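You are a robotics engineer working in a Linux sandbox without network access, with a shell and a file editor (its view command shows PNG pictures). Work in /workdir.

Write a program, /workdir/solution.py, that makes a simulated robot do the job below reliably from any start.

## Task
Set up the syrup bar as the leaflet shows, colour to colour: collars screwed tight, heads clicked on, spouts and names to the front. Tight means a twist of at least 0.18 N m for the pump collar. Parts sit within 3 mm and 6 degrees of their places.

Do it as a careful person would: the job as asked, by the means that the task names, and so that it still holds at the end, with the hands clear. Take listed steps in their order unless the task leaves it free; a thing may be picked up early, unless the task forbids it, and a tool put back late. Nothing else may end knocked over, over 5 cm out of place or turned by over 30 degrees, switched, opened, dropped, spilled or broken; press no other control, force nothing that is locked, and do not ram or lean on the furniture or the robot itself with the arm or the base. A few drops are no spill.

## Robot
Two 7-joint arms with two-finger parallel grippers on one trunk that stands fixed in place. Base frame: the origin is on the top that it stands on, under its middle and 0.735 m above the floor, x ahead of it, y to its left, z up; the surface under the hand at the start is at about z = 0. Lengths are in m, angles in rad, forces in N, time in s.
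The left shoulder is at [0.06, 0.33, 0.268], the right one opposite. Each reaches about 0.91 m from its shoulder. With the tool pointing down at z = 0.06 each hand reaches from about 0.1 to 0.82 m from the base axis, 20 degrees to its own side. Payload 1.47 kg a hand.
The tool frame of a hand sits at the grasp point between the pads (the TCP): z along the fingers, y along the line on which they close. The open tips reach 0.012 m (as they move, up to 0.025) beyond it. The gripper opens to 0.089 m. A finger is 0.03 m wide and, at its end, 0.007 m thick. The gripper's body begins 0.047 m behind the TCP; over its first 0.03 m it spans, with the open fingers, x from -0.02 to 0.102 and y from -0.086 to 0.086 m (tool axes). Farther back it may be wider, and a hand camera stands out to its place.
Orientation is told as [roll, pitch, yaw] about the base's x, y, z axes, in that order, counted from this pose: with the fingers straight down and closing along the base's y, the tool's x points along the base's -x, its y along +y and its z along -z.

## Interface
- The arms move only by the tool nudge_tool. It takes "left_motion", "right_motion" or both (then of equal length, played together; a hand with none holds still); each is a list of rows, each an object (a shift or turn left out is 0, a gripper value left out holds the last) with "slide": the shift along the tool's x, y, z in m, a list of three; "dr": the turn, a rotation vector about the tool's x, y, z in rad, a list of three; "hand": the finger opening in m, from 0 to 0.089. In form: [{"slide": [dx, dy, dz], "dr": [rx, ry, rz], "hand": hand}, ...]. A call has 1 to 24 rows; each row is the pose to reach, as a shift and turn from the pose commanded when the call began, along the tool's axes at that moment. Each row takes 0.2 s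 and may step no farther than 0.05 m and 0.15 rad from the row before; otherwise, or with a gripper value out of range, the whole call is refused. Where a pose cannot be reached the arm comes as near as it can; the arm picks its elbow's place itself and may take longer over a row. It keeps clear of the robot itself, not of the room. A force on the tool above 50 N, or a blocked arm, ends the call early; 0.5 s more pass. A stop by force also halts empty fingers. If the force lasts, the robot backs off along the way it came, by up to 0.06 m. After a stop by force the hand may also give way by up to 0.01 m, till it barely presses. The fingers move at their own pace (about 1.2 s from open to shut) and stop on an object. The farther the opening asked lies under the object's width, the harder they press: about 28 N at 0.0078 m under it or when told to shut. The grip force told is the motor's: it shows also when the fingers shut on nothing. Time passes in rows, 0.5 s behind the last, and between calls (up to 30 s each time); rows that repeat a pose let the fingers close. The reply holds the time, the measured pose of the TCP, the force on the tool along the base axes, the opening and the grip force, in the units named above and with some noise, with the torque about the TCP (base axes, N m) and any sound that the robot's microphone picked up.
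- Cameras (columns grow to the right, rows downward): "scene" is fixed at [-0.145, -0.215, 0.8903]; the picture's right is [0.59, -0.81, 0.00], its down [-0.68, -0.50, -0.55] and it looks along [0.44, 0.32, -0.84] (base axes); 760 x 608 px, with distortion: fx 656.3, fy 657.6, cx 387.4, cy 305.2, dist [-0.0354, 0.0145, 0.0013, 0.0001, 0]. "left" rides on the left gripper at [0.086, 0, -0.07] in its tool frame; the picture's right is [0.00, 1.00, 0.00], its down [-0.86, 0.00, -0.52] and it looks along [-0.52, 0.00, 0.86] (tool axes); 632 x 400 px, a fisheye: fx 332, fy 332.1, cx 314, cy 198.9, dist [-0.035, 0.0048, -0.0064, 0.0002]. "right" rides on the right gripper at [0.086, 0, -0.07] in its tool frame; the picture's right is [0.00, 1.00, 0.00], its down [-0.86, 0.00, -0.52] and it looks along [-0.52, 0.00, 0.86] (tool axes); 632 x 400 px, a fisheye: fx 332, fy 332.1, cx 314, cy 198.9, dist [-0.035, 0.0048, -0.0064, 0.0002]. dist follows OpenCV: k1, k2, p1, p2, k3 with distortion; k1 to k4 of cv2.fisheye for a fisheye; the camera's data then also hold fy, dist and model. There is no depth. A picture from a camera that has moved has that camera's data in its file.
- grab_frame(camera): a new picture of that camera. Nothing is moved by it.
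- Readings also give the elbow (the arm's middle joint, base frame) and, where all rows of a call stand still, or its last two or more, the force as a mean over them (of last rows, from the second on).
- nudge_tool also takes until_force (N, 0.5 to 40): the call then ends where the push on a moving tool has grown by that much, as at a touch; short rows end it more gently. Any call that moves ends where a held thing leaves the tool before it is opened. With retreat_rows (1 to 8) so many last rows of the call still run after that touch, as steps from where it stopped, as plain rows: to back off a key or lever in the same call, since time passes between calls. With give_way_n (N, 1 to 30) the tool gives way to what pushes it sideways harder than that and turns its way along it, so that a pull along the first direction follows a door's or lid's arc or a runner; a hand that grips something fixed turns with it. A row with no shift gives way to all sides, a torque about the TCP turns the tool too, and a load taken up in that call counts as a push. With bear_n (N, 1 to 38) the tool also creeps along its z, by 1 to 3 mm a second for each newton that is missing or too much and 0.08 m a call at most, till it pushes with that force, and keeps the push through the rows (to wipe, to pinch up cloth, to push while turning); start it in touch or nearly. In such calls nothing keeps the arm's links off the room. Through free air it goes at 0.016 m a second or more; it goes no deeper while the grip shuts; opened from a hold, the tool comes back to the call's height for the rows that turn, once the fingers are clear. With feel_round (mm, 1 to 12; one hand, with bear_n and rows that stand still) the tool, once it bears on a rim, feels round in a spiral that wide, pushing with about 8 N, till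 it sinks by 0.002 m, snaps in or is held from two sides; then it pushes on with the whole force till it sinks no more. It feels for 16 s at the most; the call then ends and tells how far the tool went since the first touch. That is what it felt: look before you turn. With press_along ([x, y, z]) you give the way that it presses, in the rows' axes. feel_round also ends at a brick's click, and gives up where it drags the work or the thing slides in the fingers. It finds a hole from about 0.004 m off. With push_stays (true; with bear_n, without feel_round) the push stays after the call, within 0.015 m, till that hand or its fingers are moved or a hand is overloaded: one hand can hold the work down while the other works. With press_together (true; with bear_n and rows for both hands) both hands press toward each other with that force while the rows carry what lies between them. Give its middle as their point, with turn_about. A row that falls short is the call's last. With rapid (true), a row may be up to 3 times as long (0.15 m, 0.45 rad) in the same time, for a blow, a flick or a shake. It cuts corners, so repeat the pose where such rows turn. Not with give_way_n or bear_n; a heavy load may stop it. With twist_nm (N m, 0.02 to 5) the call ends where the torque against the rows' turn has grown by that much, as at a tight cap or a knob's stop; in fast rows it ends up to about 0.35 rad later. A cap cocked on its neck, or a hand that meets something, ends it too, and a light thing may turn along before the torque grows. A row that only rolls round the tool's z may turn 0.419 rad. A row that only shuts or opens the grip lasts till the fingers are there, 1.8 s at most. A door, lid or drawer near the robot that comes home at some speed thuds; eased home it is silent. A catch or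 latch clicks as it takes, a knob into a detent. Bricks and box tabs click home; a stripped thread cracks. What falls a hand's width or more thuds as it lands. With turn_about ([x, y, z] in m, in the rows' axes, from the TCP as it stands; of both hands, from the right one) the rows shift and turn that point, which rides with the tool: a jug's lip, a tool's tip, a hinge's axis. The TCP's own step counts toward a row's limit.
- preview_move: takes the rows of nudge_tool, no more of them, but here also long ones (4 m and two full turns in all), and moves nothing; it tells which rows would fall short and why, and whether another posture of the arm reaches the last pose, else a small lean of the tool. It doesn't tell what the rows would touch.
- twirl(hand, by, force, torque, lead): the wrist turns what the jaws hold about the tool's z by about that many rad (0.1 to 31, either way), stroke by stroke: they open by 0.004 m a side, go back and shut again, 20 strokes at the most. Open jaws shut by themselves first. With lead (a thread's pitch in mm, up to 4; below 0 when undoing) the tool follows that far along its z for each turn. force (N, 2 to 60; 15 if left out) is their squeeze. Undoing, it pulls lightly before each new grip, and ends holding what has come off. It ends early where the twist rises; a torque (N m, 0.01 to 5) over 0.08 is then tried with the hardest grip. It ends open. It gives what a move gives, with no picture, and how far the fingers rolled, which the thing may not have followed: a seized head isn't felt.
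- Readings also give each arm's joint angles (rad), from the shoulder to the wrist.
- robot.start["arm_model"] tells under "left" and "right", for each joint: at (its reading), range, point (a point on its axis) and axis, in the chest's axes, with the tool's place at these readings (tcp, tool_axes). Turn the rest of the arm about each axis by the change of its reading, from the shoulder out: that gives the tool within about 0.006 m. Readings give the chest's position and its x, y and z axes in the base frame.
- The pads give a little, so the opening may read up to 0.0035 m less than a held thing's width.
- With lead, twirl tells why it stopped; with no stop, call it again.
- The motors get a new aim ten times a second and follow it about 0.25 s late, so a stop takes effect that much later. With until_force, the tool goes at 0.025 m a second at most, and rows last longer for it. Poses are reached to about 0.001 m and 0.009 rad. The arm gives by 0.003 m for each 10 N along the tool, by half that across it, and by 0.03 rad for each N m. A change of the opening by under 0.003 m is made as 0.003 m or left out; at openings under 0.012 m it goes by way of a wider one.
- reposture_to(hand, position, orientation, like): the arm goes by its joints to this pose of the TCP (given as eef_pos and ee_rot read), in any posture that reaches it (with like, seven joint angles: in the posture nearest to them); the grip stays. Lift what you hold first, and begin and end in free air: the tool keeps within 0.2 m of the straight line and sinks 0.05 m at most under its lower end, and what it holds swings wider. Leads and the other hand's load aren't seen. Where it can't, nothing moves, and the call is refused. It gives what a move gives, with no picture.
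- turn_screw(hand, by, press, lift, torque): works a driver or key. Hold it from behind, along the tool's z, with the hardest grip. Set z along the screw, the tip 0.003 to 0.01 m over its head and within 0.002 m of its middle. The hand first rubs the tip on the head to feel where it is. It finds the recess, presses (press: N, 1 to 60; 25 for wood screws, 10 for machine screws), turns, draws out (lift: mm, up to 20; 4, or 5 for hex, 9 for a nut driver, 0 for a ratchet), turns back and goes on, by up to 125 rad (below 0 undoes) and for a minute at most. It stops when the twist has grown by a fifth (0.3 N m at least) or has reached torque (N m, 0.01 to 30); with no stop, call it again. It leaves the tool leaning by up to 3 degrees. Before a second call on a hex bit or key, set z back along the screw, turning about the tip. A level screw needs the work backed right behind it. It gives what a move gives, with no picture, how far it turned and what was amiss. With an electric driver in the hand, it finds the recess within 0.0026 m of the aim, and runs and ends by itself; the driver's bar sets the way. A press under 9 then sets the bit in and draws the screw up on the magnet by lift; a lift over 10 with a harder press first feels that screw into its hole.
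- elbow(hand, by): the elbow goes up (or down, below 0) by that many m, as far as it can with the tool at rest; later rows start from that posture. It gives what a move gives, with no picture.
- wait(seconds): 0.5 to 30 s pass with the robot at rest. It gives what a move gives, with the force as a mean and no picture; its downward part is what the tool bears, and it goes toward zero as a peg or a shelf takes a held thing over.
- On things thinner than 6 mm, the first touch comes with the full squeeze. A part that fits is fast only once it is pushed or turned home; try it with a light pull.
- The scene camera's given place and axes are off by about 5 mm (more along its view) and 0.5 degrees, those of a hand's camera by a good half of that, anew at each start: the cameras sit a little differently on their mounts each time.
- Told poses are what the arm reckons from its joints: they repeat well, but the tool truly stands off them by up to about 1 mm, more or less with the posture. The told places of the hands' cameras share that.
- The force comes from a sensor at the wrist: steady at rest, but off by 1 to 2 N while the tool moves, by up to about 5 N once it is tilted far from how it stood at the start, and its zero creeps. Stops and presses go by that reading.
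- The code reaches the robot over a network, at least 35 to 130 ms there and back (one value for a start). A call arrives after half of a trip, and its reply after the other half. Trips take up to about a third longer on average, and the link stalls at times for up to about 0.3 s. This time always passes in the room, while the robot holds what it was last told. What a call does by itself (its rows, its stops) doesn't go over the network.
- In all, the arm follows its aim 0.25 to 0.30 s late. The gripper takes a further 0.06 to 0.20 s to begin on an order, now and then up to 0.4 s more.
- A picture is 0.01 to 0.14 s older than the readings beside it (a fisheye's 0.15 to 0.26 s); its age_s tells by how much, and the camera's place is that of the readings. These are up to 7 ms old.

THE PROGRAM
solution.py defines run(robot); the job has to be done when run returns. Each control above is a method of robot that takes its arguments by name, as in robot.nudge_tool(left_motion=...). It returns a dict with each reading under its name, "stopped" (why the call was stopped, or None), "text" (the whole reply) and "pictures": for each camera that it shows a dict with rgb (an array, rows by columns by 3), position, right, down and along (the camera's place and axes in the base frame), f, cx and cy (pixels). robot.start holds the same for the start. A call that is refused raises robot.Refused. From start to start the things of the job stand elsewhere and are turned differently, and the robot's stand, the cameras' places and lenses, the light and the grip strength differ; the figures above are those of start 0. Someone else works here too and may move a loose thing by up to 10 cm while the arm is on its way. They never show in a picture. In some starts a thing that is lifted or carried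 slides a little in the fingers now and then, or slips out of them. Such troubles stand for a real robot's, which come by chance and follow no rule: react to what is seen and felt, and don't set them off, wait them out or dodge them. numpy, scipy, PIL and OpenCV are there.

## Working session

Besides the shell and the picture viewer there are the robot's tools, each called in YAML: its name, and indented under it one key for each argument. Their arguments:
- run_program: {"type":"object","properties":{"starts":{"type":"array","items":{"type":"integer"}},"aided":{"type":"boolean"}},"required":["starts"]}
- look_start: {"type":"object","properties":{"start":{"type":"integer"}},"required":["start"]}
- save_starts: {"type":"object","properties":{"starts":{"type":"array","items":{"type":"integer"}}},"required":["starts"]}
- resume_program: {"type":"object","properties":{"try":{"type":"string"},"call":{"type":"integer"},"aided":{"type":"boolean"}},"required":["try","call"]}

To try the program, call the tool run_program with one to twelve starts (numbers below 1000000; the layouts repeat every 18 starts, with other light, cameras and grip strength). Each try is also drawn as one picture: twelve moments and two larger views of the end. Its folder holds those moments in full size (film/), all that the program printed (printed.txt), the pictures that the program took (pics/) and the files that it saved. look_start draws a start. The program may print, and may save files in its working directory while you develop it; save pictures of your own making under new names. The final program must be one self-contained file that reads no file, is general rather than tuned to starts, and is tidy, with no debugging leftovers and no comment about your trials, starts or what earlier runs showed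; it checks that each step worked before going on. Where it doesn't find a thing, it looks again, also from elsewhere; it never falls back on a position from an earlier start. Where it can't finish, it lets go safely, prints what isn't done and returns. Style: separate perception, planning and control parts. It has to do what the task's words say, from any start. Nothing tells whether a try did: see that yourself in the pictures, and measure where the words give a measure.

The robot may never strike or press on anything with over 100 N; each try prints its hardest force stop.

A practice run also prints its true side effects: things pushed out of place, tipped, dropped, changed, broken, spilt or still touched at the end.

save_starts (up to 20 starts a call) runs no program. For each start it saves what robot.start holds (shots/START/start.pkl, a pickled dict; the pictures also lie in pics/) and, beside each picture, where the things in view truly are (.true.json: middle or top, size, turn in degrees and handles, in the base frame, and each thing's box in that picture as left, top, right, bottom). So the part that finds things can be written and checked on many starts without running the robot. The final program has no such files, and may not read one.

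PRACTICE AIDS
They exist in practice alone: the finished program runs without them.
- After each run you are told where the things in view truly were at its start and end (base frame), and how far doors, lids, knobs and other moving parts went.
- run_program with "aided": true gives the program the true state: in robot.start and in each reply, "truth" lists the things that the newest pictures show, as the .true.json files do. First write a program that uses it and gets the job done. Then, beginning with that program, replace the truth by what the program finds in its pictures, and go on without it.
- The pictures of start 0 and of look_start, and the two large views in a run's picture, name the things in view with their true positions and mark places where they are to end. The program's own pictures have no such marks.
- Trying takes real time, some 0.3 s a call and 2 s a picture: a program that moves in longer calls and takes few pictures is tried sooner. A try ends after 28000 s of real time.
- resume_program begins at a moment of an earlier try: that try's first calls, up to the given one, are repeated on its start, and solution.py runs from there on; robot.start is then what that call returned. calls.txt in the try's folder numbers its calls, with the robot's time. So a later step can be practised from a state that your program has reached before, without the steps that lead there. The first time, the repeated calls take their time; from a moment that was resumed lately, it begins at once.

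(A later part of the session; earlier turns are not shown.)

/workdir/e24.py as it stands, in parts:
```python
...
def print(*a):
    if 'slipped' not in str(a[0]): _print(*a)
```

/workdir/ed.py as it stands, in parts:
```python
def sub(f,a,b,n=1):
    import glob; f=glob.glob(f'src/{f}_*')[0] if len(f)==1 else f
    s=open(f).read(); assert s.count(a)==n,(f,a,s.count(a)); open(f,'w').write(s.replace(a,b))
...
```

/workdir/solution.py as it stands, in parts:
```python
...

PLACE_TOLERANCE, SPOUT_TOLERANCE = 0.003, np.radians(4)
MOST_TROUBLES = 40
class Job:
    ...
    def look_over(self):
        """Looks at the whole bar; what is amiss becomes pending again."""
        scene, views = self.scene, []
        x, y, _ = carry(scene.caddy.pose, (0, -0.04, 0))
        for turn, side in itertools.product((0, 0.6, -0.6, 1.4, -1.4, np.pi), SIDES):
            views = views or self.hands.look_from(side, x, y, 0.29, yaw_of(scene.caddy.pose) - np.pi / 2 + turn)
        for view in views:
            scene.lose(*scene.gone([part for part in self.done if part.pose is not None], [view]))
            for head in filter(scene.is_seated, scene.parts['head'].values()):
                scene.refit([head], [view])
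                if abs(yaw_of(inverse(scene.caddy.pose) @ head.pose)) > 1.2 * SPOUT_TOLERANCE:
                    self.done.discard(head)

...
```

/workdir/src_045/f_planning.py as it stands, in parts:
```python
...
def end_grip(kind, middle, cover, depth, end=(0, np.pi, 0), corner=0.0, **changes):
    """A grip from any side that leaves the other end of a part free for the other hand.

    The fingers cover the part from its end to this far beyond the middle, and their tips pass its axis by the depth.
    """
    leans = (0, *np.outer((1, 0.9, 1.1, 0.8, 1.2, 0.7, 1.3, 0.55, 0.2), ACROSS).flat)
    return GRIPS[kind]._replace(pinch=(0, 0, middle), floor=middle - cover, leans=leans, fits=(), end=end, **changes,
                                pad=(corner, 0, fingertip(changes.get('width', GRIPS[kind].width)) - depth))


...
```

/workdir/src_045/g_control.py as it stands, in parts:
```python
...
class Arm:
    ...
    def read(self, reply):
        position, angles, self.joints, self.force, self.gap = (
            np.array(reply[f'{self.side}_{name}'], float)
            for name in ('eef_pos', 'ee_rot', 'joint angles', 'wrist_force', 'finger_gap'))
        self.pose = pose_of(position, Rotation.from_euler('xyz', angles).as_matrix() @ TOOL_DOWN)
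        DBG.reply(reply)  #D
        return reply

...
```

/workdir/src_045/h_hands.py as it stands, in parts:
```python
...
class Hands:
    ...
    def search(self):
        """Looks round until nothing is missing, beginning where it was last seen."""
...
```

run_program:
  starts: [246,247,248,249,250,251,252,253,254,255,256,257]

```text
start 246: the program ran to its end; ended at 1444 s after 743 calls; force stops 0; side effects: none; picture: runs/045_start246/film.png
truly, at the start (base frame, m): syrup caddy middle [0.322, 0.123, 0.02], turned -79.0 degrees; yellow syrup bottle middle [0.138, 0.088, 0.061], turned -113.0 degrees; yellow syrup pump middle [0.341, 0.36, 0.088], turned -101.0 degrees; yellow name card middle [0.389, -0.143, 0.028], turned -93.0 degrees; red syrup bottle middle [0.111, 0.198, 0.061], turned -52.0 degrees; red syrup pump middle [0.364, 0.482, 0.088], turned -101.0 degrees; red name card middle [0.385, -0.223, 0.028], turned -93.0 degrees; green syrup bottle middle [0.227, 0.312, 0.061], turned 49.0 degrees; green syrup pump middle [0.352, 0.421, 0.088], turned -101.0 degrees; green name card middle [0.394, -0.064, 0.028], turned -93.0 degrees; pump collar middle [0.192, -0.032, 0.009], turned -109.0 degrees; yellow pump head middle [0.184, -0.118, 0.012], turned -90.0 degrees; pump collar middle [0.084, -0.064, 0.009], turned -84.0 degrees; red pump head middle [0.265, -0.079, 0.012], turned -42.0 degrees; pump collar middle [0.073, -0.131, 0.009], turned -52.0 degrees; green pump head middle [0.261, -0.177, 0.012], turned -111.0 degrees
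truly, at the end (base frame, m): syrup caddy middle [0.322, 0.123, 0.02], turned -79.0 degrees; yellow syrup bottle middle [0.325, 0.204, 0.075], turned -79.0 degrees; yellow syrup pump middle [0.325, 0.204, 0.104], turned -123.0 degrees; yellow name card middle [0.269, 0.195, 0.047], turned -79.0 degrees; red syrup bottle middle [0.34, 0.126, 0.075], turned 101.0 degrees; red syrup pump middle [0.34, 0.126, 0.104], turned -174.0 degrees; red name card middle [0.284, 0.116, 0.047], turned -78.0 degrees; green syrup bottle middle [0.355, 0.047, 0.075], turned 12.0 degrees; green syrup pump middle [0.354, 0.047, 0.104], turned 180.0 degrees; green name card middle [0.3, 0.036, 0.047], turned -80.0 degrees; pump collar middle [0.355, 0.047, 0.132], turned -141.0 degrees; yellow pump head middle [0.31, 0.202, 0.18], turned -79.0 degrees; pump collar middle [0.34, 0.126, 0.132], turned -84.0 degrees; red pump head middle [0.324, 0.124, 0.18], turned -83.0 degrees; pump collar middle [0.325, 0.204, 0.132], turned -175.0 degrees; green pump head middle [0.339, 0.045, 0.18], turned -83.0 degrees
Trouble: the left arm was stopped: stopped (left hand): the held thing left the tool; the commanded pose is now the measured one
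Trouble: not where it was: yellow head
Trouble: not where it was: green head
The syrup bar is set up.

start 247: the program ran to its end; ended at 1107 s after 565 calls; force stops 0; side effects: none; picture: runs/045_start247/film.png
truly, at the start (base frame, m): syrup caddy middle [0.32, 0.038, 0.02], turned 9.0 degrees; yellow syrup bottle middle [0.173, 0.236, 0.061], turned 159.0 degrees; yellow syrup pump middle [0.401, 0.267, 0.088], turned -110.0 degrees; yellow name card middle [0.419, -0.199, 0.028], turned -91.0 degrees; red syrup bottle middle [0.558, 0.338, 0.061], turned 87.0 degrees; red syrup pump middle [0.443, 0.384, 0.088], turned -110.0 degrees; red name card middle [0.417, -0.279, 0.028], turned -91.0 degrees; green syrup bottle middle [0.37, 0.178, 0.061], turned 133.0 degrees; green syrup pump middle [0.422, 0.325, 0.088], turned -110.0 degrees; green name card middle [0.421, -0.119, 0.028], turned -91.0 degrees; pump collar middle [0.123, 0.013, 0.009], turned -95.0 degrees; yellow pump head middle [0.348, -0.262, 0.012], turned -106.0 degrees; pump collar middle [0.183, -0.165, 0.009], turned -128.0 degrees; red pump head middle [0.352, -0.099, 0.012], turned -94.0 degrees; pump collar middle [0.201, -0.293, 0.009], turned -131.0 degrees; green pump head middle [0.239, -0.096, 0.012], turned -65.0 degrees
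truly, at the end (base frame, m): syrup caddy middle [0.32, 0.038, 0.02], turned 9.0 degrees; yellow syrup bottle middle [0.239, 0.044, 0.075], turned -171.0 degrees; yellow syrup pump middle [0.238, 0.044, 0.104], turned -160.0 degrees; yellow name card middle [0.247, -0.013, 0.047], turned 8.0 degrees; red syrup bottle middle [0.317, 0.056, 0.075], turned 101.0 degrees; red syrup pump middle [0.317, 0.056, 0.104], turned -159.0 degrees; red name card middle [0.326, 0.0, 0.047], turned 9.0 degrees; green syrup bottle middle [0.397, 0.068, 0.075], turned 100.0 degrees; green syrup pump middle [0.397, 0.067, 0.104], turned 171.0 degrees; green name card middle [0.405, 0.012, 0.047], turned 9.0 degrees; pump collar middle [0.239, 0.044, 0.132], turned -123.0 degrees; yellow pump head middle [0.241, 0.028, 0.18], turned 9.0 degrees; pump collar middle [0.397, 0.068, 0.132], turned -99.0 degrees; red pump head middle [0.32, 0.04, 0.18], turned 9.0 degrees; pump collar middle [0.317, 0.056, 0.132], turned -167.0 degrees; green pump head middle [0.399, 0.052, 0.18], turned 9.0 degrees
The syrup bar is set up.

start 248: the program ran to its end; ended at 1233 s after 617 calls; force stops 0; side effects: none; picture: runs/045_start248/film.png
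truly, at the start (base frame, m): syrup caddy middle [0.313, 0.18, 0.02], turned 126.0 degrees; yellow syrup bottle middle [0.223, 0.363, 0.061], turned -1.0 degrees; yellow syrup pump middle [0.368, 0.392, 0.088], turned -85.0 degrees; yellow name card middle [0.421, -0.127, 0.028], turned -87.0 degrees; red syrup bottle middle [0.119, 0.173, 0.061], turned -153.0 degrees; red syrup pump middle [0.357, 0.516, 0.088], turned -85.0 degrees; red name card middle [0.425, -0.207, 0.028], turned -87.0 degrees; green syrup bottle middle [0.271, 0.586, 0.061], turned 128.0 degrees; green syrup pump middle [0.362, 0.454, 0.088], turned -85.0 degrees; green name card middle [0.418, -0.047, 0.028], turned -87.0 degrees; pump collar middle [0.118, 0.09, 0.009], turned -101.0 degrees; yellow pump head middle [0.348, -0.164, 0.012], turned 127.0 degrees; pump collar middle [0.203, -0.091, 0.009], turned -75.0 degrees; red pump head middle [0.181, -0.012, 0.012], turned -170.0 degrees; pump collar middle [0.271, -0.208, 0.009], turned -118.0 degrees; green pump head middle [0.276, -0.059, 0.012], turned -67.0 degrees
truly, at the end (base frame, m): syrup caddy middle [0.247, 0.18, 0.02], turned 127.0 degrees; yellow syrup bottle middle [0.281, 0.106, 0.075], turned -143.0 degrees; yellow syrup pump middle [0.28, 0.106, 0.104], turned -128.0 degrees; yellow name card middle [0.327, 0.139, 0.047], turned 127.0 degrees; red syrup bottle middle [0.233, 0.169, 0.075], turned -142.0 degrees; red syrup pump middle [0.233, 0.168, 0.104], turned -163.0 degrees; red name card middle [0.278, 0.203, 0.047], turned 127.0 degrees; green syrup bottle middle [0.185, 0.234, 0.075], turned 37.0 degrees; green syrup pump middle [0.185, 0.233, 0.104], turned -133.0 degrees; green name card middle [0.23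, 0.267, 0.047], turned 127.0 degrees; pump collar middle [0.281, 0.106, 0.132], turned -51.0 degrees; yellow pump head middle [0.293, 0.115, 0.18], turned 126.0 degrees; pump collar middle [0.233, 0.169, 0.132], turned -77.0 degrees; red pump head middle [0.245, 0.178, 0.18], turned 127.0 degrees; pump collar middle [0.185, 0.234, 0.132], turned 178.0 degrees; green pump head middle [0.198, 0.243, 0.18], turned 127.0 degrees
Trouble: not where it was: caddy
The syrup bar is set up.

start 249: the program ran to its end; ended at 1049 s after 554 calls; force stops 0; side effects: none; picture: runs/045_start249/film.png
truly, at the start (base frame, m): syrup caddy middle [0.319, 0.216, 0.02], turned -18.0 degrees; yellow syrup bottle middle [0.263, 0.367, 0.061], turned -1.0 degrees; yellow syrup pump middle [0.353, 0.416, 0.088], turned -90.0 degrees; yellow name card middle [0.448, -0.033, 0.028], turned -78.0 degrees; red syrup bottle middle [0.2, 0.541, 0.061], turned -102.0 degrees; red syrup pump middle [0.352, 0.54, 0.088], turned -90.0 degrees; red name card middle [0.464, -0.111, 0.028], turned -78.0 degrees; green syrup bottle middle [0.412, 0.627, 0.061], turned 28.0 degrees; green syrup pump middle [0.352, 0.478, 0.088], turned -90.0 degrees; green name card middle [0.432, 0.045, 0.028], turned -78.0 degrees; pump collar middle [0.224, 0.026, 0.009], turned -77.0 degrees; yellow pump head middle [0.263, -0.049, 0.012], turned -67.0 degrees; pump collar middle [0.116, 0.032, 0.009], turned -86.0 degrees; red pump head middle [0.324, 0.068, 0.012], turned -94.0 degrees; pump collar middle [0.16, -0.11, 0.009], turned -59.0 degrees; green pump head middle [0.356, -0.055, 0.012], turned -109.0 degrees
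truly, at the end (base frame, m): syrup caddy middle [0.319, 0.216, 0.02], turned -18.0 degrees; yellow syrup bottle middle [0.25, 0.257, 0.075], turned -18.0 degrees; yellow syrup pump middle [0.25, 0.258, 0.104], turned -110.0 degrees; yellow name card middle [0.231, 0.204, 0.047], turned -18.0 degrees; red syrup bottle middle [0.325, 0.233, 0.075], turned 162.0 degrees; red syrup pump middle [0.326, 0.232, 0.104], turned -134.0 degrees; red name card middle [0.307, 0.179, 0.047], turned -18.0 degrees; green syrup bottle middle [0.401, 0.208, 0.075], turned -18.0 degrees; green syrup pump middle [0.401, 0.209, 0.104], turned -134.0 degrees; green name card middle [0.384, 0.155, 0.047], turned -18.0 degrees; pump collar middle [0.401, 0.208, 0.132], turned -48.0 degrees; yellow pump head middle [0.245, 0.243, 0.18], turned -18.0 degrees; pump collar middle [0.325, 0.233, 0.132], turned -141.0 degrees; red pump head middle [0.321, 0.217, 0.18], turned -18.0 degrees; pump collar middle [0.25, 0.257, 0.132], turned 64.0 degrees; green pump head middle [0.396, 0.193, 0.18], turned -18.0 degrees
The syrup bar is set up.

start 250: the program ran to its end; ended at 1131 s after 603 calls; force stops 0; side effects: none; picture: runs/045_start250/film.png
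truly, at the start (base frame, m): syrup caddy middle [0.347, 0.163, 0.02], turned -88.0 degrees; yellow syrup bottle middle [0.318, 0.468, 0.061], turned -37.0 degrees; yellow syrup pump middle [0.429, 0.349, 0.088], turned -120.0 degrees; yellow name card middle [0.428, -0.124, 0.028], turned -103.0 degrees; red syrup bottle middle [0.233, 0.477, 0.061], turned -43.0 degrees; red syrup pump middle [0.491, 0.456, 0.088], turned -120.0 degrees; red name card middle [0.41, -0.202, 0.028], turned -103.0 degrees; green syrup bottle middle [0.205, 0.201, 0.061], turned -159.0 degrees; green syrup pump middle [0.46, 0.402, 0.088], turned -120.0 degrees; green name card middle [0.445, -0.046, 0.028], turned -103.0 degrees; pump collar middle [0.163, 0.014, 0.009], turned -69.0 degrees; yellow pump head middle [0.293, -0.159, 0.012], turned -75.0 degrees; pump collar middle [0.17, -0.052, 0.009], turned -10.0 degrees; red pump head middle [0.331, -0.031, 0.012], turned -115.0 degrees; pump collar middle [0.214, -0.192, 0.009], turned -121.0 degrees; green pump head middle [0.235, -0.073, 0.012], turned -119.0 degrees
truly, at the end (base frame, m): syrup caddy middle [0.347, 0.163, 0.02], turned -88.0 degrees; yellow syrup bottle middle [0.363, 0.244, 0.075], turned -88.0 degrees; yellow syrup pump middle [0.362, 0.244, 0.104], turned -90.0 degrees; yellow name card middle [0.306, 0.242, 0.047], turned -88.0 degrees; red syrup bottle middle [0.365, 0.163, 0.075], turned -177.0 degrees; red syrup pump middle [0.366, 0.163, 0.104], turned 122.0 degrees; red name card middle [0.31, 0.162, 0.047], turned -88.0 degrees; green syrup bottle middle [0.368, 0.084, 0.075], turned -178.0 degrees; green syrup pump middle [0.368, 0.084, 0.104], turned 151.0 degrees; green name card middle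 [0.312, 0.082, 0.047], turned -88.0 degrees; pump collar middle [0.363, 0.244, 0.132], turned -79.0 degrees; yellow pump head middle [0.347, 0.243, 0.18], turned -89.0 degrees; pump collar middle [0.368, 0.084, 0.132], turned 11.0 degrees; red pump head middle [0.35, 0.163, 0.18], turned -89.0 degrees; pump collar middle [0.365, 0.163, 0.132], turned -72.0 degrees; green pump head middle [0.352, 0.083, 0.181], turned -88.0 degrees
Trouble: the yellow pump seems to have slipped in the fingers
Trouble: the green pump seems to have slipped in the fingers
Trouble: the red pump seems to have slipped in the fingers
Trouble: the green head does not sit well
The syrup bar is set up.

start 251: the program ran to its end; ended at 1159 s after 602 calls; force stops 0; side effects: none; picture: runs/045_start251/film.png
truly, at the start (base frame, m): syrup caddy middle [0.313, 0.19, 0.02], turned 173.0 degrees; yellow syrup bottle middle [0.155, 0.506, 0.061], turned 29.0 degrees; yellow syrup pump middle [0.386, 0.464, 0.088], turned -86.0 degrees; yellow name card middle [0.435, -0.099, 0.028], turned -85.0 degrees; red syrup bottle middle [0.564, 0.445, 0.061], turned -3.0 degrees; red syrup pump middle [0.377, 0.588, 0.088], turned -86.0 degrees; red name card middle [0.443, -0.179, 0.028], turned -85.0 degrees; green syrup bottle middle [0.397, 0.316, 0.061], turned 96.0 degrees; green syrup pump middle [0.382, 0.526, 0.088], turned -86.0 degrees; green name card middle [0.428, -0.019, 0.028], turned -85.0 degrees; pump collar middle [0.222, 0.046, 0.009], turned 155.0 degrees; yellow pump head middle [0.277, -0.029, 0.012], turned -111.0 degrees; pump collar middle [0.133, 0.025, 0.009], turned 173.0 degrees; red pump head middle [0.414, 0.061, 0.012], turned -107.0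 degrees; pump collar middle [0.183, -0.074, 0.009], turned -73.0 degrees; green pump head middle [0.3, 0.036, 0.012], turned -103.0 degrees
truly, at the end (base frame, m): syrup caddy middle [0.314, 0.19, 0.02], turned 162.0 degrees; yellow syrup bottle middle [0.385, 0.148, 0.075], turned -18.0 degrees; yellow syrup pump middle [0.385, 0.148, 0.104], turned -135.0 degrees; yellow name card middle [0.401, 0.2, 0.047], turned 162.0 degrees; red syrup bottle middle [0.308, 0.172, 0.075], turned -107.0 degrees; red syrup pump middle [0.309, 0.172, 0.104], turned -133.0 degrees; red name card middle [0.325, 0.226, 0.047], turned 163.0 degrees; green syrup bottle middle [0.233, 0.197, 0.075], turned 72.0 degrees; green syrup pump middle [0.233, 0.197, 0.104], turned -98.0 degrees; green name card middle [0.25, 0.249, 0.047], turned 161.0 degrees; pump collar middle [0.233, 0.197, 0.132], turned -178.0 degrees; yellow pump head middle [0.39, 0.163, 0.18], turned 161.0 degrees; pump collar middle [0.308, 0.172, 0.132], turned 151.0 degrees; red pump head middle [0.313, 0.187, 0.18], turned 163.0 degrees; pump collar middle [0.385, 0.148, 0.132], turned -15.0 degrees; green pump head middle [0.238, 0.212, 0.18], turned 163.0 degrees
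Trouble: the yellow card seems to have slipped in the fingers
The syrup bar is set up.

start 252: the program ran to its end; ended at 1288 s after 641 calls; force stops 0; side effects: none; picture: runs/045_start252/film.png
truly, at the start (base frame, m): syrup caddy middle [0.276, 0.207, 0.02], turned 170.0 degrees; yellow syrup bottle middle [0.182, 0.338, 0.061], turned 73.0 degrees; yellow syrup pump middle [0.493, 0.362, 0.088], turned -88.0 degrees; yellow name card middle [0.436, -0.086, 0.028], turned -86.0 degrees; red syrup bottle middle [0.255, 0.513, 0.061], turned 59.0 degrees; red syrup pump middle [0.489, 0.486, 0.088], turned -88.0 degrees; red name card middle [0.441, -0.166, 0.028], turned -86.0 degrees; green syrup bottle middle [0.32, 0.335, 0.061], turned 160.0 degrees; green syrup pump middle [0.491, 0.424, 0.088], turned -88.0 degrees; green name card middle [0.431, -0.006, 0.028], turned -86.0 degrees; pump collar middle [0.238, 0.072, 0.009], turned -92.0 degrees; yellow pump head middle [0.338, -0.161, 0.012], turned -68.0 degrees; pump collar middle [0.173, -0.076, 0.009], turned 101.0 degrees; red pump head middle [0.354, 0.066, 0.012], turned 37.0 degrees; pump collar middle [0.205, -0.183, 0.009], turned -81.0 degrees; green pump head middle [0.314, -0.033, 0.012], turned -76.0 degrees
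truly, at the end (base frame, m): syrup caddy middle [0.315, 0.206, 0.02], turned 170.0 degrees; yellow syrup bottle middle [0.391, 0.174, 0.075], turned 80.0 degrees; yellow syrup pump middle [0.391, 0.174, 0.104], turned -37.0 degrees; yellow name card middle [0.4, 0.229, 0.047], turned 171.0 degrees; red syrup bottle middle [0.312, 0.189, 0.075], turned -9.0 degrees; red syrup pump middle [0.311, 0.189, 0.104], turned -156.0 degrees; red name card middle [0.322, 0.244, 0.047], turned 170.0 degrees; green syrup bottle middle [0.233, 0.203, 0.075], turned 171.0 degrees; green syrup pump middle [0.233, 0.203, 0.104], turned -158.0 degrees; green name card middle [0.243, 0.258, 0.047], turned 170.0 degrees; pump collar middle [0.391, 0.174, 0.132], turned -46.0 degrees; yellow pump head middle [0.394, 0.19, 0.18], turned 169.0 degrees; pump collar middle [0.312, 0.189, 0.132], turned 114.0 degrees; red pump head middle [0.314, 0.204, 0.181], turned 170.0 degrees; pump collar middle [0.233, 0.203, 0.132], turned -154.0 degrees; green pump head middle [0.235, 0.219, 0.18], turned 170.0 degrees
Trouble: the yellow pump seems to have slipped in the fingers
Trouble: not where it was: yellow collar
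The syrup bar is set up.

start 253: the program ran to its end; ended at 1196 s after 606 calls; force stops 0; side effects: none; picture: runs/045_start253/film.png
truly, at the start (base frame, m): syrup caddy middle [0.326, 0.101, 0.02], turned -90.0 degrees; yellow syrup bottle middle [0.203, 0.105, 0.061], turned 69.0 degrees; yellow syrup pump middle [0.436, 0.286, 0.088], turned -93.0 degrees; yellow name card middle [0.448, -0.2, 0.028], turned -88.0 degrees; red syrup bottle middle [0.302, 0.54, 0.061], turned -64.0 degrees; red syrup pump middle [0.442, 0.409, 0.088], turned -93.0 degrees; red name card middle [0.451, -0.28, 0.028], turned -88.0 degrees; green syrup bottle middle [0.174, 0.267, 0.061], turned -148.0 degrees; green syrup pump middle [0.439, 0.348, 0.088], turned -93.0 degrees; green name card middle [0.445, -0.12, 0.028], turned -88.0 degrees; pump collar middle [0.136, -0.044, 0.009], turned 57.0 degrees; yellow pump head middle [0.238, -0.156, 0.012], turned -43.0 degrees; pump collar middle [0.127, -0.144, 0.009], turned -92.0 degrees; red pump head middle [0.215, -0.086, 0.012], turned -115.0 degrees; pump collar middle [0.145, -0.246, 0.009], turned -105.0 degrees; green pump head middle [0.362, -0.191, 0.012], turned -81.0 degrees
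truly, at the end (base frame, m): syrup caddy middle [0.326, 0.101, 0.02], turned -90.0 degrees; yellow syrup bottle middle [0.344, 0.18, 0.075], turned 1.0 degrees; yellow syrup pump middle [0.345, 0.18, 0.104], turned -123.0 degrees; yellow name card middle [0.288, 0.181, 0.047], turned -91.0 degrees; red syrup bottle middle [0.345, 0.101, 0.075], turned -89.0 degrees; red syrup pump middle [0.345, 0.1, 0.104], turned -125.0 degrees; red name card middle [0.289, 0.101, 0.047], turned -90.0 degrees; green syrup bottle middle [0.345, 0.021, 0.075], turned -179.0 degrees; green syrup pump middle [0.345, 0.021, 0.104], turned -125.0 degrees; green name card middle [0.289, 0.022, 0.047], turned -90.0 degrees; pump collar middle [0.345, 0.101, 0.132], turned 77.0 degrees; yellow pump head middle [0.329, 0.18, 0.18], turned -90.0 degrees; pump collar middle [0.344, 0.18, 0.132], turned -41.0 degrees; red pump head middle [0.329, 0.1, 0.18], turned -90.0 degrees; pump collar middle [0.345, 0.021, 0.132], turned -172.0 degrees; green pump head middle [0.329, 0.021, 0.18], turned -90.0 degrees
Trouble: not where it was: red head
The syrup bar is set up.

start 254: the program ran to its end; ended at 1324 s after 699 calls; force stops 0; side effects: none; picture: runs/045_start254/film.png
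truly, at the start (base frame, m): syrup caddy middle [0.338, 0.053, 0.02], turned -177.0 degrees; yellow syrup bottle middle [0.155, 0.143, 0.061], turned 3.0 degrees; yellow syrup pump middle [0.293, 0.206, 0.088], turned -57.0 degrees; yellow name card middle [0.465, -0.197, 0.028], turned -91.0 degrees; red syrup bottle middle [0.273, 0.535, 0.061], turned -171.0 degrees; red syrup pump middle [0.225, 0.31, 0.088], turned -57.0 degrees; red name card middle [0.463, -0.277, 0.028], turned -91.0 degrees; green syrup bottle middle [0.142, 0.018, 0.061], turned -22.0 degrees; green syrup pump middle [0.259, 0.258, 0.088], turned -57.0 degrees; green name card middle [0.467, -0.117, 0.028], turned -91.0 degrees; pump collar middle [0.169, -0.054, 0.009], turned -76.0 degrees; yellow pump head middle [0.345, -0.265, 0.012], turned 36.0 degrees; pump collar middle [0.239, -0.087, 0.009], turned -91.0 degrees; red pump head middle [0.315, -0.061, 0.012], turned -85.0 degrees; pump collar middle [0.164, -0.158, 0.009], turned -84.0 degrees; green pump head middle [0.316, -0.183, 0.012], turned -82.0 degrees
truly, at the end (base frame, m): syrup caddy middle [0.338, 0.053, 0.02], turned -177.0 degrees; yellow syrup bottle middle [0.42, 0.04, 0.075], turned -87.0 degrees; yellow syrup pump middle [0.42, 0.039, 0.104], turned -85.0 degrees; yellow name card middle [0.415, 0.094, 0.047], turned -177.0 degrees; red syrup bottle middle [0.34, 0.036, 0.075], turned 94.0 degrees; red syrup pump middle [0.339, 0.036, 0.104], turned -22.0 degrees; red name card middle [0.336, 0.09, 0.047], turned -177.0 degrees; green syrup bottle middle [0.26, 0.031, 0.075], turned 4.0 degrees; green syrup pump middle [0.26, 0.032, 0.104], turned -134.0 degrees; green name card middle [0.256, 0.088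, 0.047], turned -178.0 degrees; pump collar middle [0.42, 0.04, 0.132], turned -93.0 degrees; yellow pump head middle [0.42, 0.055, 0.18], turned -177.0 degrees; pump collar middle [0.34, 0.036, 0.132], turned -43.0 degrees; red pump head middle [0.339, 0.052, 0.18], turned -177.0 degrees; pump collar middle [0.26, 0.031, 0.132], turned -90.0 degrees; green pump head middle [0.259, 0.047, 0.18], turned -177.0 degrees
Trouble: the yellow pump seems to have slipped in the fingers
Trouble: the green pump seems to have slipped in the fingers
Trouble: the red collar seems to have slipped in the fingers
Trouble: the yellow collar seems to have slipped in the fingers
Trouble: not where it was: red head
Trouble: the spout of the red head is not to the front
The syrup bar is set up.

start 255: the program ran to its end; ended at 1261 s after 675 calls; force stops 0; side effects: none; picture: runs/045_start255/film.png
truly, at the start (base frame, m): syrup caddy middle [0.417, 0.164, 0.02], turned -82.0 degrees; yellow syrup bottle middle [0.196, 0.308, 0.061], turned -9.0 degrees; yellow syrup pump middle [0.401, 0.359, 0.088], turned -110.0 degrees; yellow name card middle [0.423, -0.155, 0.028], turned -96.0 degrees; red syrup bottle middle [0.278, 0.513, 0.061], turned -34.0 degrees; red syrup pump middle [0.444, 0.476, 0.088], turned -110.0 degrees; red name card middle [0.415, -0.234, 0.028], turned -96.0 degrees; green syrup bottle middle [0.211, 0.151, 0.061], turned 81.0 degrees; green syrup pump middle [0.423, 0.418, 0.088], turned -110.0 degrees; green name card middle [0.432, -0.075, 0.028], turned -96.0 degrees; pump collar middle [0.243, 0.016, 0.009], turned -16.0 degrees; yellow pump head middle [0.28, -0.096, 0.012], turned -21.0 degrees; pump collar middle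 [0.17, -0.027, 0.009], turned 99.0 degrees; red pump head middle [0.331, -0.029, 0.012], turned -108.0 degrees; pump collar middle [0.16, -0.149, 0.009], turned -104.0 degrees; green pump head middle [0.351, -0.103, 0.012], turned -82.0 degrees
truly, at the end (base frame, m): syrup caddy middle [0.417, 0.164, 0.02], turned -82.0 degrees; yellow syrup bottle middle [0.424, 0.245, 0.075], turned -81.0 degrees; yellow syrup pump middle [0.425, 0.245, 0.104], turned -128.0 degrees; yellow name card middle [0.369, 0.238, 0.047], turned -82.0 degrees; red syrup bottle middle [0.435, 0.166, 0.075], turned -80.0 degrees; red syrup pump middle [0.435, 0.166, 0.104], turned -99.0 degrees; red name card middle [0.379, 0.158, 0.047], turned -82.0 degrees; green syrup bottle middle [0.447, 0.087, 0.075], turned 9.0 degrees; green syrup pump middle [0.447, 0.087, 0.104], turned -128.0 degrees; green name card middle [0.391, 0.078, 0.047], turned -82.0 degrees; pump collar middle [0.435, 0.166, 0.132], turned 12.0 degrees; yellow pump head middle [0.409, 0.243, 0.181], turned -85.0 degrees; pump collar middle [0.424, 0.245, 0.132], turned -174.0 degrees; red pump head middle [0.419, 0.163, 0.18], turned -80.0 degrees; pump collar middle [0.447, 0.087, 0.132], turned -47.0 degrees; green pump head middle [0.431, 0.086, 0.18], turned -85.0 degrees
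Trouble: the red pump seems to have slipped in the fingers
Trouble: the yellow collar seems to have slipped in the fingers
Trouble: the left arm was stopped: stopped (left hand): the held thing left the tool; the commanded pose is now the measured one
The syrup bar is set up.

start 256: the program ran to its end; ended at 1139 s after 581 calls; force stops 0; side effects: none; picture: runs/045_start256/film.png
truly, at the start (base frame, m): syrup caddy middle [0.285, 0.177, 0.02], turned -132.0 degrees; yellow syrup bottle middle [0.422, 0.602, 0.061], turned 156.0 degrees; yellow syrup pump middle [0.409, 0.351, 0.088], turned -88.0 degrees; yellow name card middle [0.447, -0.113, 0.028], turned -105.0 degrees; red syrup bottle middle [0.619, 0.404, 0.061], turned -95.0 degrees; red syrup pump middle [0.404, 0.475, 0.088], turned -88.0 degrees; red name card middle [0.427, -0.19, 0.028], turned -105.0 degrees; green syrup bottle middle [0.189, 0.397, 0.061], turned -146.0 degrees; green syrup pump middle [0.406, 0.413, 0.088], turned -88.0 degrees; green name card middle [0.467, -0.035, 0.028], turned -105.0 degrees; pump collar middle [0.244, -0.021, 0.009], turned 81.0 degrees; yellow pump head middle [0.301, -0.204, 0.012], turned -92.0 degrees; pump collar middle [0.163, -0.042, 0.009], turned 33.0 degrees; red pump head middle [0.315, -0.035, 0.012], turned -98.0 degrees; pump collar middle [0.18, -0.113, 0.009], turned -60.0 degrees; green pump head middle [0.348, -0.12, 0.012], turned -60.0 degrees
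truly, at the end (base frame, m): syrup caddy middle [0.302, 0.139, 0.02], turned -118.0 degrees; yellow syrup bottle middle [0.356, 0.201, 0.075], turned 63.0 degrees; yellow syrup pump middle [0.356, 0.2, 0.104], turned -113.0 degrees; yellow name card middle [0.308, 0.227, 0.047], turned -118.0 degrees; red syrup bottle middle [0.318, 0.13, 0.075], turned 62.0 degrees; red syrup pump middle [0.318, 0.13, 0.104], turned -144.0 degrees; red name card middle [0.27, 0.157, 0.047], turned -118.0 degrees; green syrup bottle middle [0.28, 0.06, 0.075], turned 63.0 degrees; green syrup pump middle [0.281, 0.061, 0.104], turned -135.0 degrees; green name card middle [0.231, 0.087, 0.047], turned -118.0 degrees; pump collar middle [0.356, 0.201, 0.132], turned 132.0 degrees; yellow pump head middle [0.342, 0.208, 0.18], turned -120.0 degrees; pump collar middle [0.318, 0.13, 0.132], turned 52.0 degrees; red pump head middle [0.304, 0.138, 0.18], turned -119.0 degrees; pump collar middle [0.28, 0.06, 0.132], turned -64.0 degrees; green pump head middle [0.267, 0.068, 0.18], turned -118.0 degrees
The syrup bar is set up.

start 257: the program ran to its end; ended at 1468 s after 786 calls; force stops 0; side effects: none; picture: runs/045_start257/film.png
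truly, at the start (base frame, m): syrup caddy middle [0.262, 0.148, 0.02], turned 169.0 degrees; yellow syrup bottle middle [0.266, 0.473, 0.061], turned -173.0 degrees; yellow syrup pump middle [0.401, 0.292, 0.088], turned -64.0 degrees; yellow name card middle [0.474, -0.219, 0.028], turned -111.0 degrees; red syrup bottle middle [0.383, 0.509, 0.061], turned 25.0 degrees; red syrup pump middle [0.348, 0.404, 0.088], turned -64.0 degrees; red name card middle [0.445, -0.293, 0.028], turned -111.0 degrees; green syrup bottle middle [0.163, -0.051, 0.061], turned -8.0 degrees; green syrup pump middle [0.375, 0.348, 0.088], turned -64.0 degrees; green name card middle [0.503, -0.144, 0.028], turned -111.0 degrees; pump collar middle [0.312, -0.097, 0.009], turned -99.0 degrees; yellow pump head middle [0.284, -0.236, 0.012], turned -80.0 degrees; pump collar middle [0.172, -0.143, 0.009], turned -40.0 degrees; red pump head middle [0.382, -0.011, 0.012], turned 177.0 degrees; pump collar middle [0.17, -0.221, 0.009], turned -125.0 degrees; green pump head middle [0.292, -0.165, 0.012], turned -94.0 degrees
truly, at the end (base frame, m): syrup caddy middle [0.265, 0.147, 0.02], turned 148.0 degrees; yellow syrup bottle middle [0.323, 0.089, 0.075], turned 149.0 degrees; yellow syrup pump middle [0.323, 0.089, 0.104], turned -96.0 degrees; yellow name card middle [0.353, 0.137, 0.047], turned 147.0 degrees; red syrup bottle middle [0.256, 0.131, 0.075], turned -31.0 degrees; red syrup pump middle [0.255, 0.131, 0.104], turned -99.0 degrees; red name card middle [0.286, 0.179, 0.047], turned 148.0 degrees; green syrup bottle middle [0.188, 0.174, 0.075], turned 58.0 degrees; green syrup pump middle [0.188, 0.173, 0.104], turned -126.0 degrees; green name card middle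 [0.217, 0.221, 0.047], turned 148.0 degrees; pump collar middle [0.323, 0.089, 0.132], turned -138.0 degrees; yellow pump head middle [0.331, 0.103, 0.18], turned 149.0 degrees; pump collar middle [0.256, 0.131, 0.132], turned 2.0 degrees; red pump head middle [0.264, 0.144, 0.18], turned 147.0 degrees; pump collar middle [0.188, 0.174, 0.132], turned 133.0 degrees; green pump head middle [0.197, 0.187, 0.18], turned 148.0 degrees
Trouble: the yellow collar seems to have slipped in the fingers
Trouble: the left arm was stopped: stopped (left hand): the held thing left the tool; the commanded pose is now the measured one
Trouble: the yellow card seems to have slipped in the fingers
Trouble: the red card seems to have slipped in the fingers
The syrup bar is set up.
```

View /workdir/runs/045_start246/film.png

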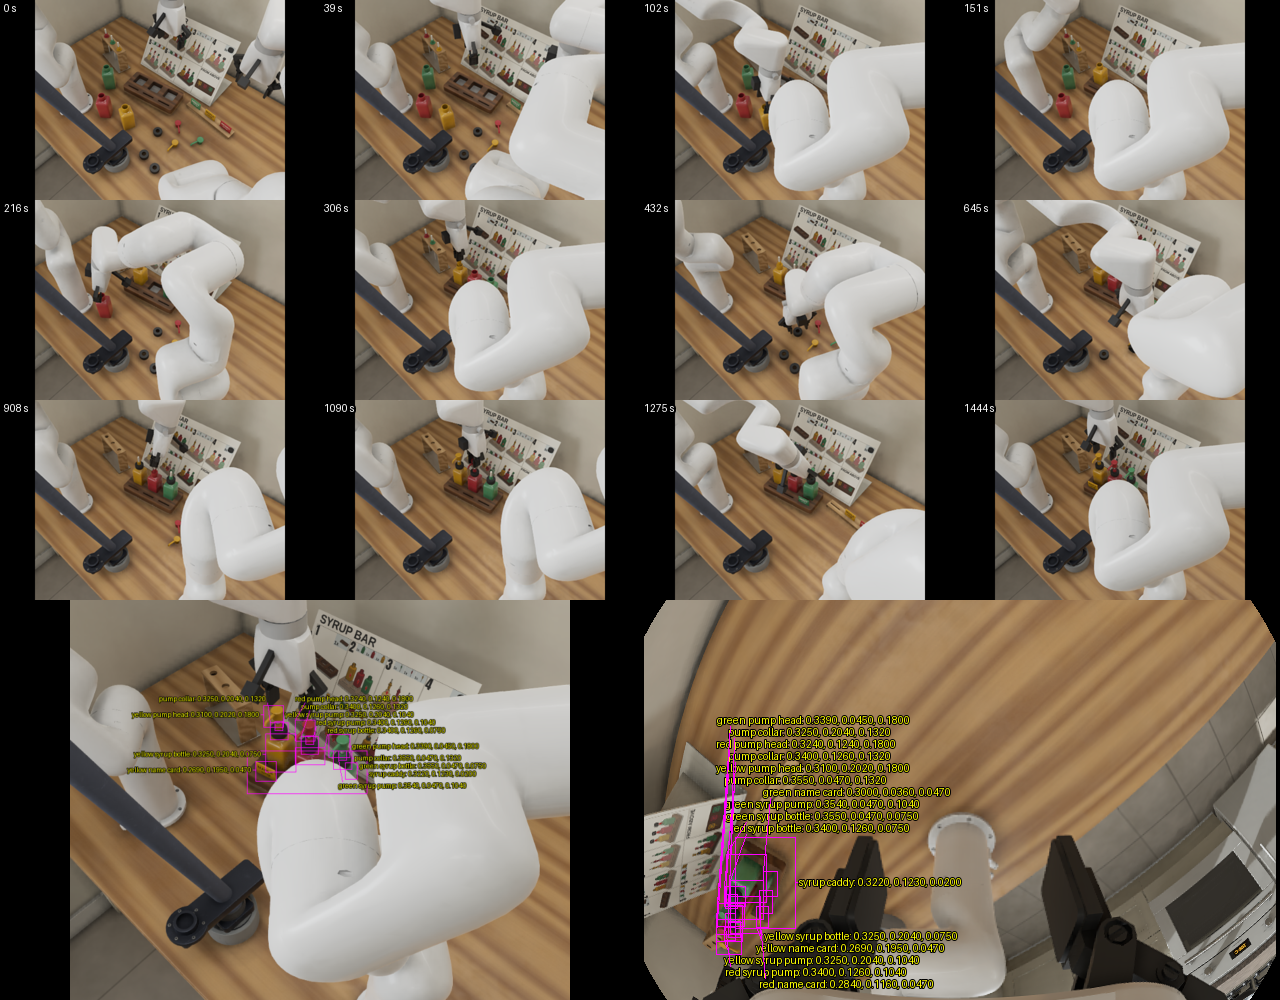

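```bash
cd /workdir && cat > x5.py <<'E'
import re,glob,numpy as np,sys
w=lambda a:(a+180)%360-180
rows=[]
for f in sorted(glob.glob('runs/0*/log.txt')):
    if int(f[5:8])<int(sys.argv[1]): continue
    L=open(f).read().split('\n'); cy=None
    for l in L:
        m=re.search(r'fit caddy .*\] (\S+) \S+  err .* true (\S+)',l)
        if m: cy=float(m[2])
    for a,b in zip(L,L[1:]):
        m=re.search(r'p(\d+) +fit (\w+) head (\S+) \[.*?\] (\S+) \S+  err .* true (\S+)',a); v=re.search(r'verify \[.*\] (\S+) \w+ head',b)
        if m and v and cy is not None: rows.append((f[5:-8],m[1],m[2],float(v[1]),w(float(m[5])-cy),w(float(m[4])-float(m[5]))))
A=np.array([r[3:] for r in rows]); print(len(A),'measured, true, fit error: sd',A.std(0),'mean',A.mean(0))
print(np.histogram(abs(A[:,1]),[0,.5,1.5,2.5,3.5,4.5,5.5,99])[0], np.histogram(abs(A[:,0]-A[:,1]),[0,.5,1,1.5,2,3,4,99])[0])
for r in rows:
    if abs(r[4])>2.5 or abs(r[3]-r[4])>2.2 or abs(r[3])>2.5: print(r[:5],round(r[5],1))
E
python3 x5.py 23
```

```text
207 measured, true, fit error: sd [1.02315351 0.93963526 0.47350635] mean [-0.01449275  0.03381643 -0.14444444]
[101  91  10   4   1   0   0] [123  73  10   1   0   0   0]
('023_start165', '116', 'green', -3.3, -3.0) -0.2
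('023_start165', '117', 'green', -2.8, -3.0) 0.3
('023_start168', '94', 'red', -2.6, -2.0) -0.3
('023_start168', '95', 'red', -2.8, -2.0) -0.5
('023_start168', '112', 'yellow', -3.4, -3.0) -0.1
('023_start168', '113', 'yellow', -3.9, -3.0) -0.6
('028_start197', '109', 'yellow', 4.8, 4.0) 0.7
('037_start59', '170', 'yellow', -2.6, -2.0) -0.9
```

```bash
cd /workdir && python3 - <<'E'
from ed import *
sub('i','np.radians(4)','np.radians(3)')
sub('i','1.2 * SPOUT_TOLERANCE','1.5 * SPOUT_TOLERANCE')
sub('src/f_planning.py','''    The fingers cover the part from its end to this far beyond the middle, and their tips pass its axis by the depth.
''','''    The fingers cover the part from its end to this far beyond the middle, and their tips pass its axis by the depth.
    The corner is how far off the middle of their width they pinch it.
''')
E
python3 build.py && python3 lint.py; cp solution.py solution_046.txt; rm -rf src_046; cp -r src src_046; diff solution_045.txt solution.py
```

```text
2425 lines
unused __str__
False
1135a1136
>     The corner is how far off the middle of their width they pinch it.
2239c2240
< PLACE_TOLERANCE, SPOUT_TOLERANCE = 0.003, np.radians(4)
---
> PLACE_TOLERANCE, SPOUT_TOLERANCE = 0.003, np.radians(3)
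2391c2392
<                 if abs(yaw_of(inverse(scene.caddy.pose) @ head.pose)) > 1.2 * SPOUT_TOLERANCE:
---
>                 if abs(yaw_of(inverse(scene.caddy.pose) @ head.pose)) > 1.5 * SPOUT_TOLERANCE:
```

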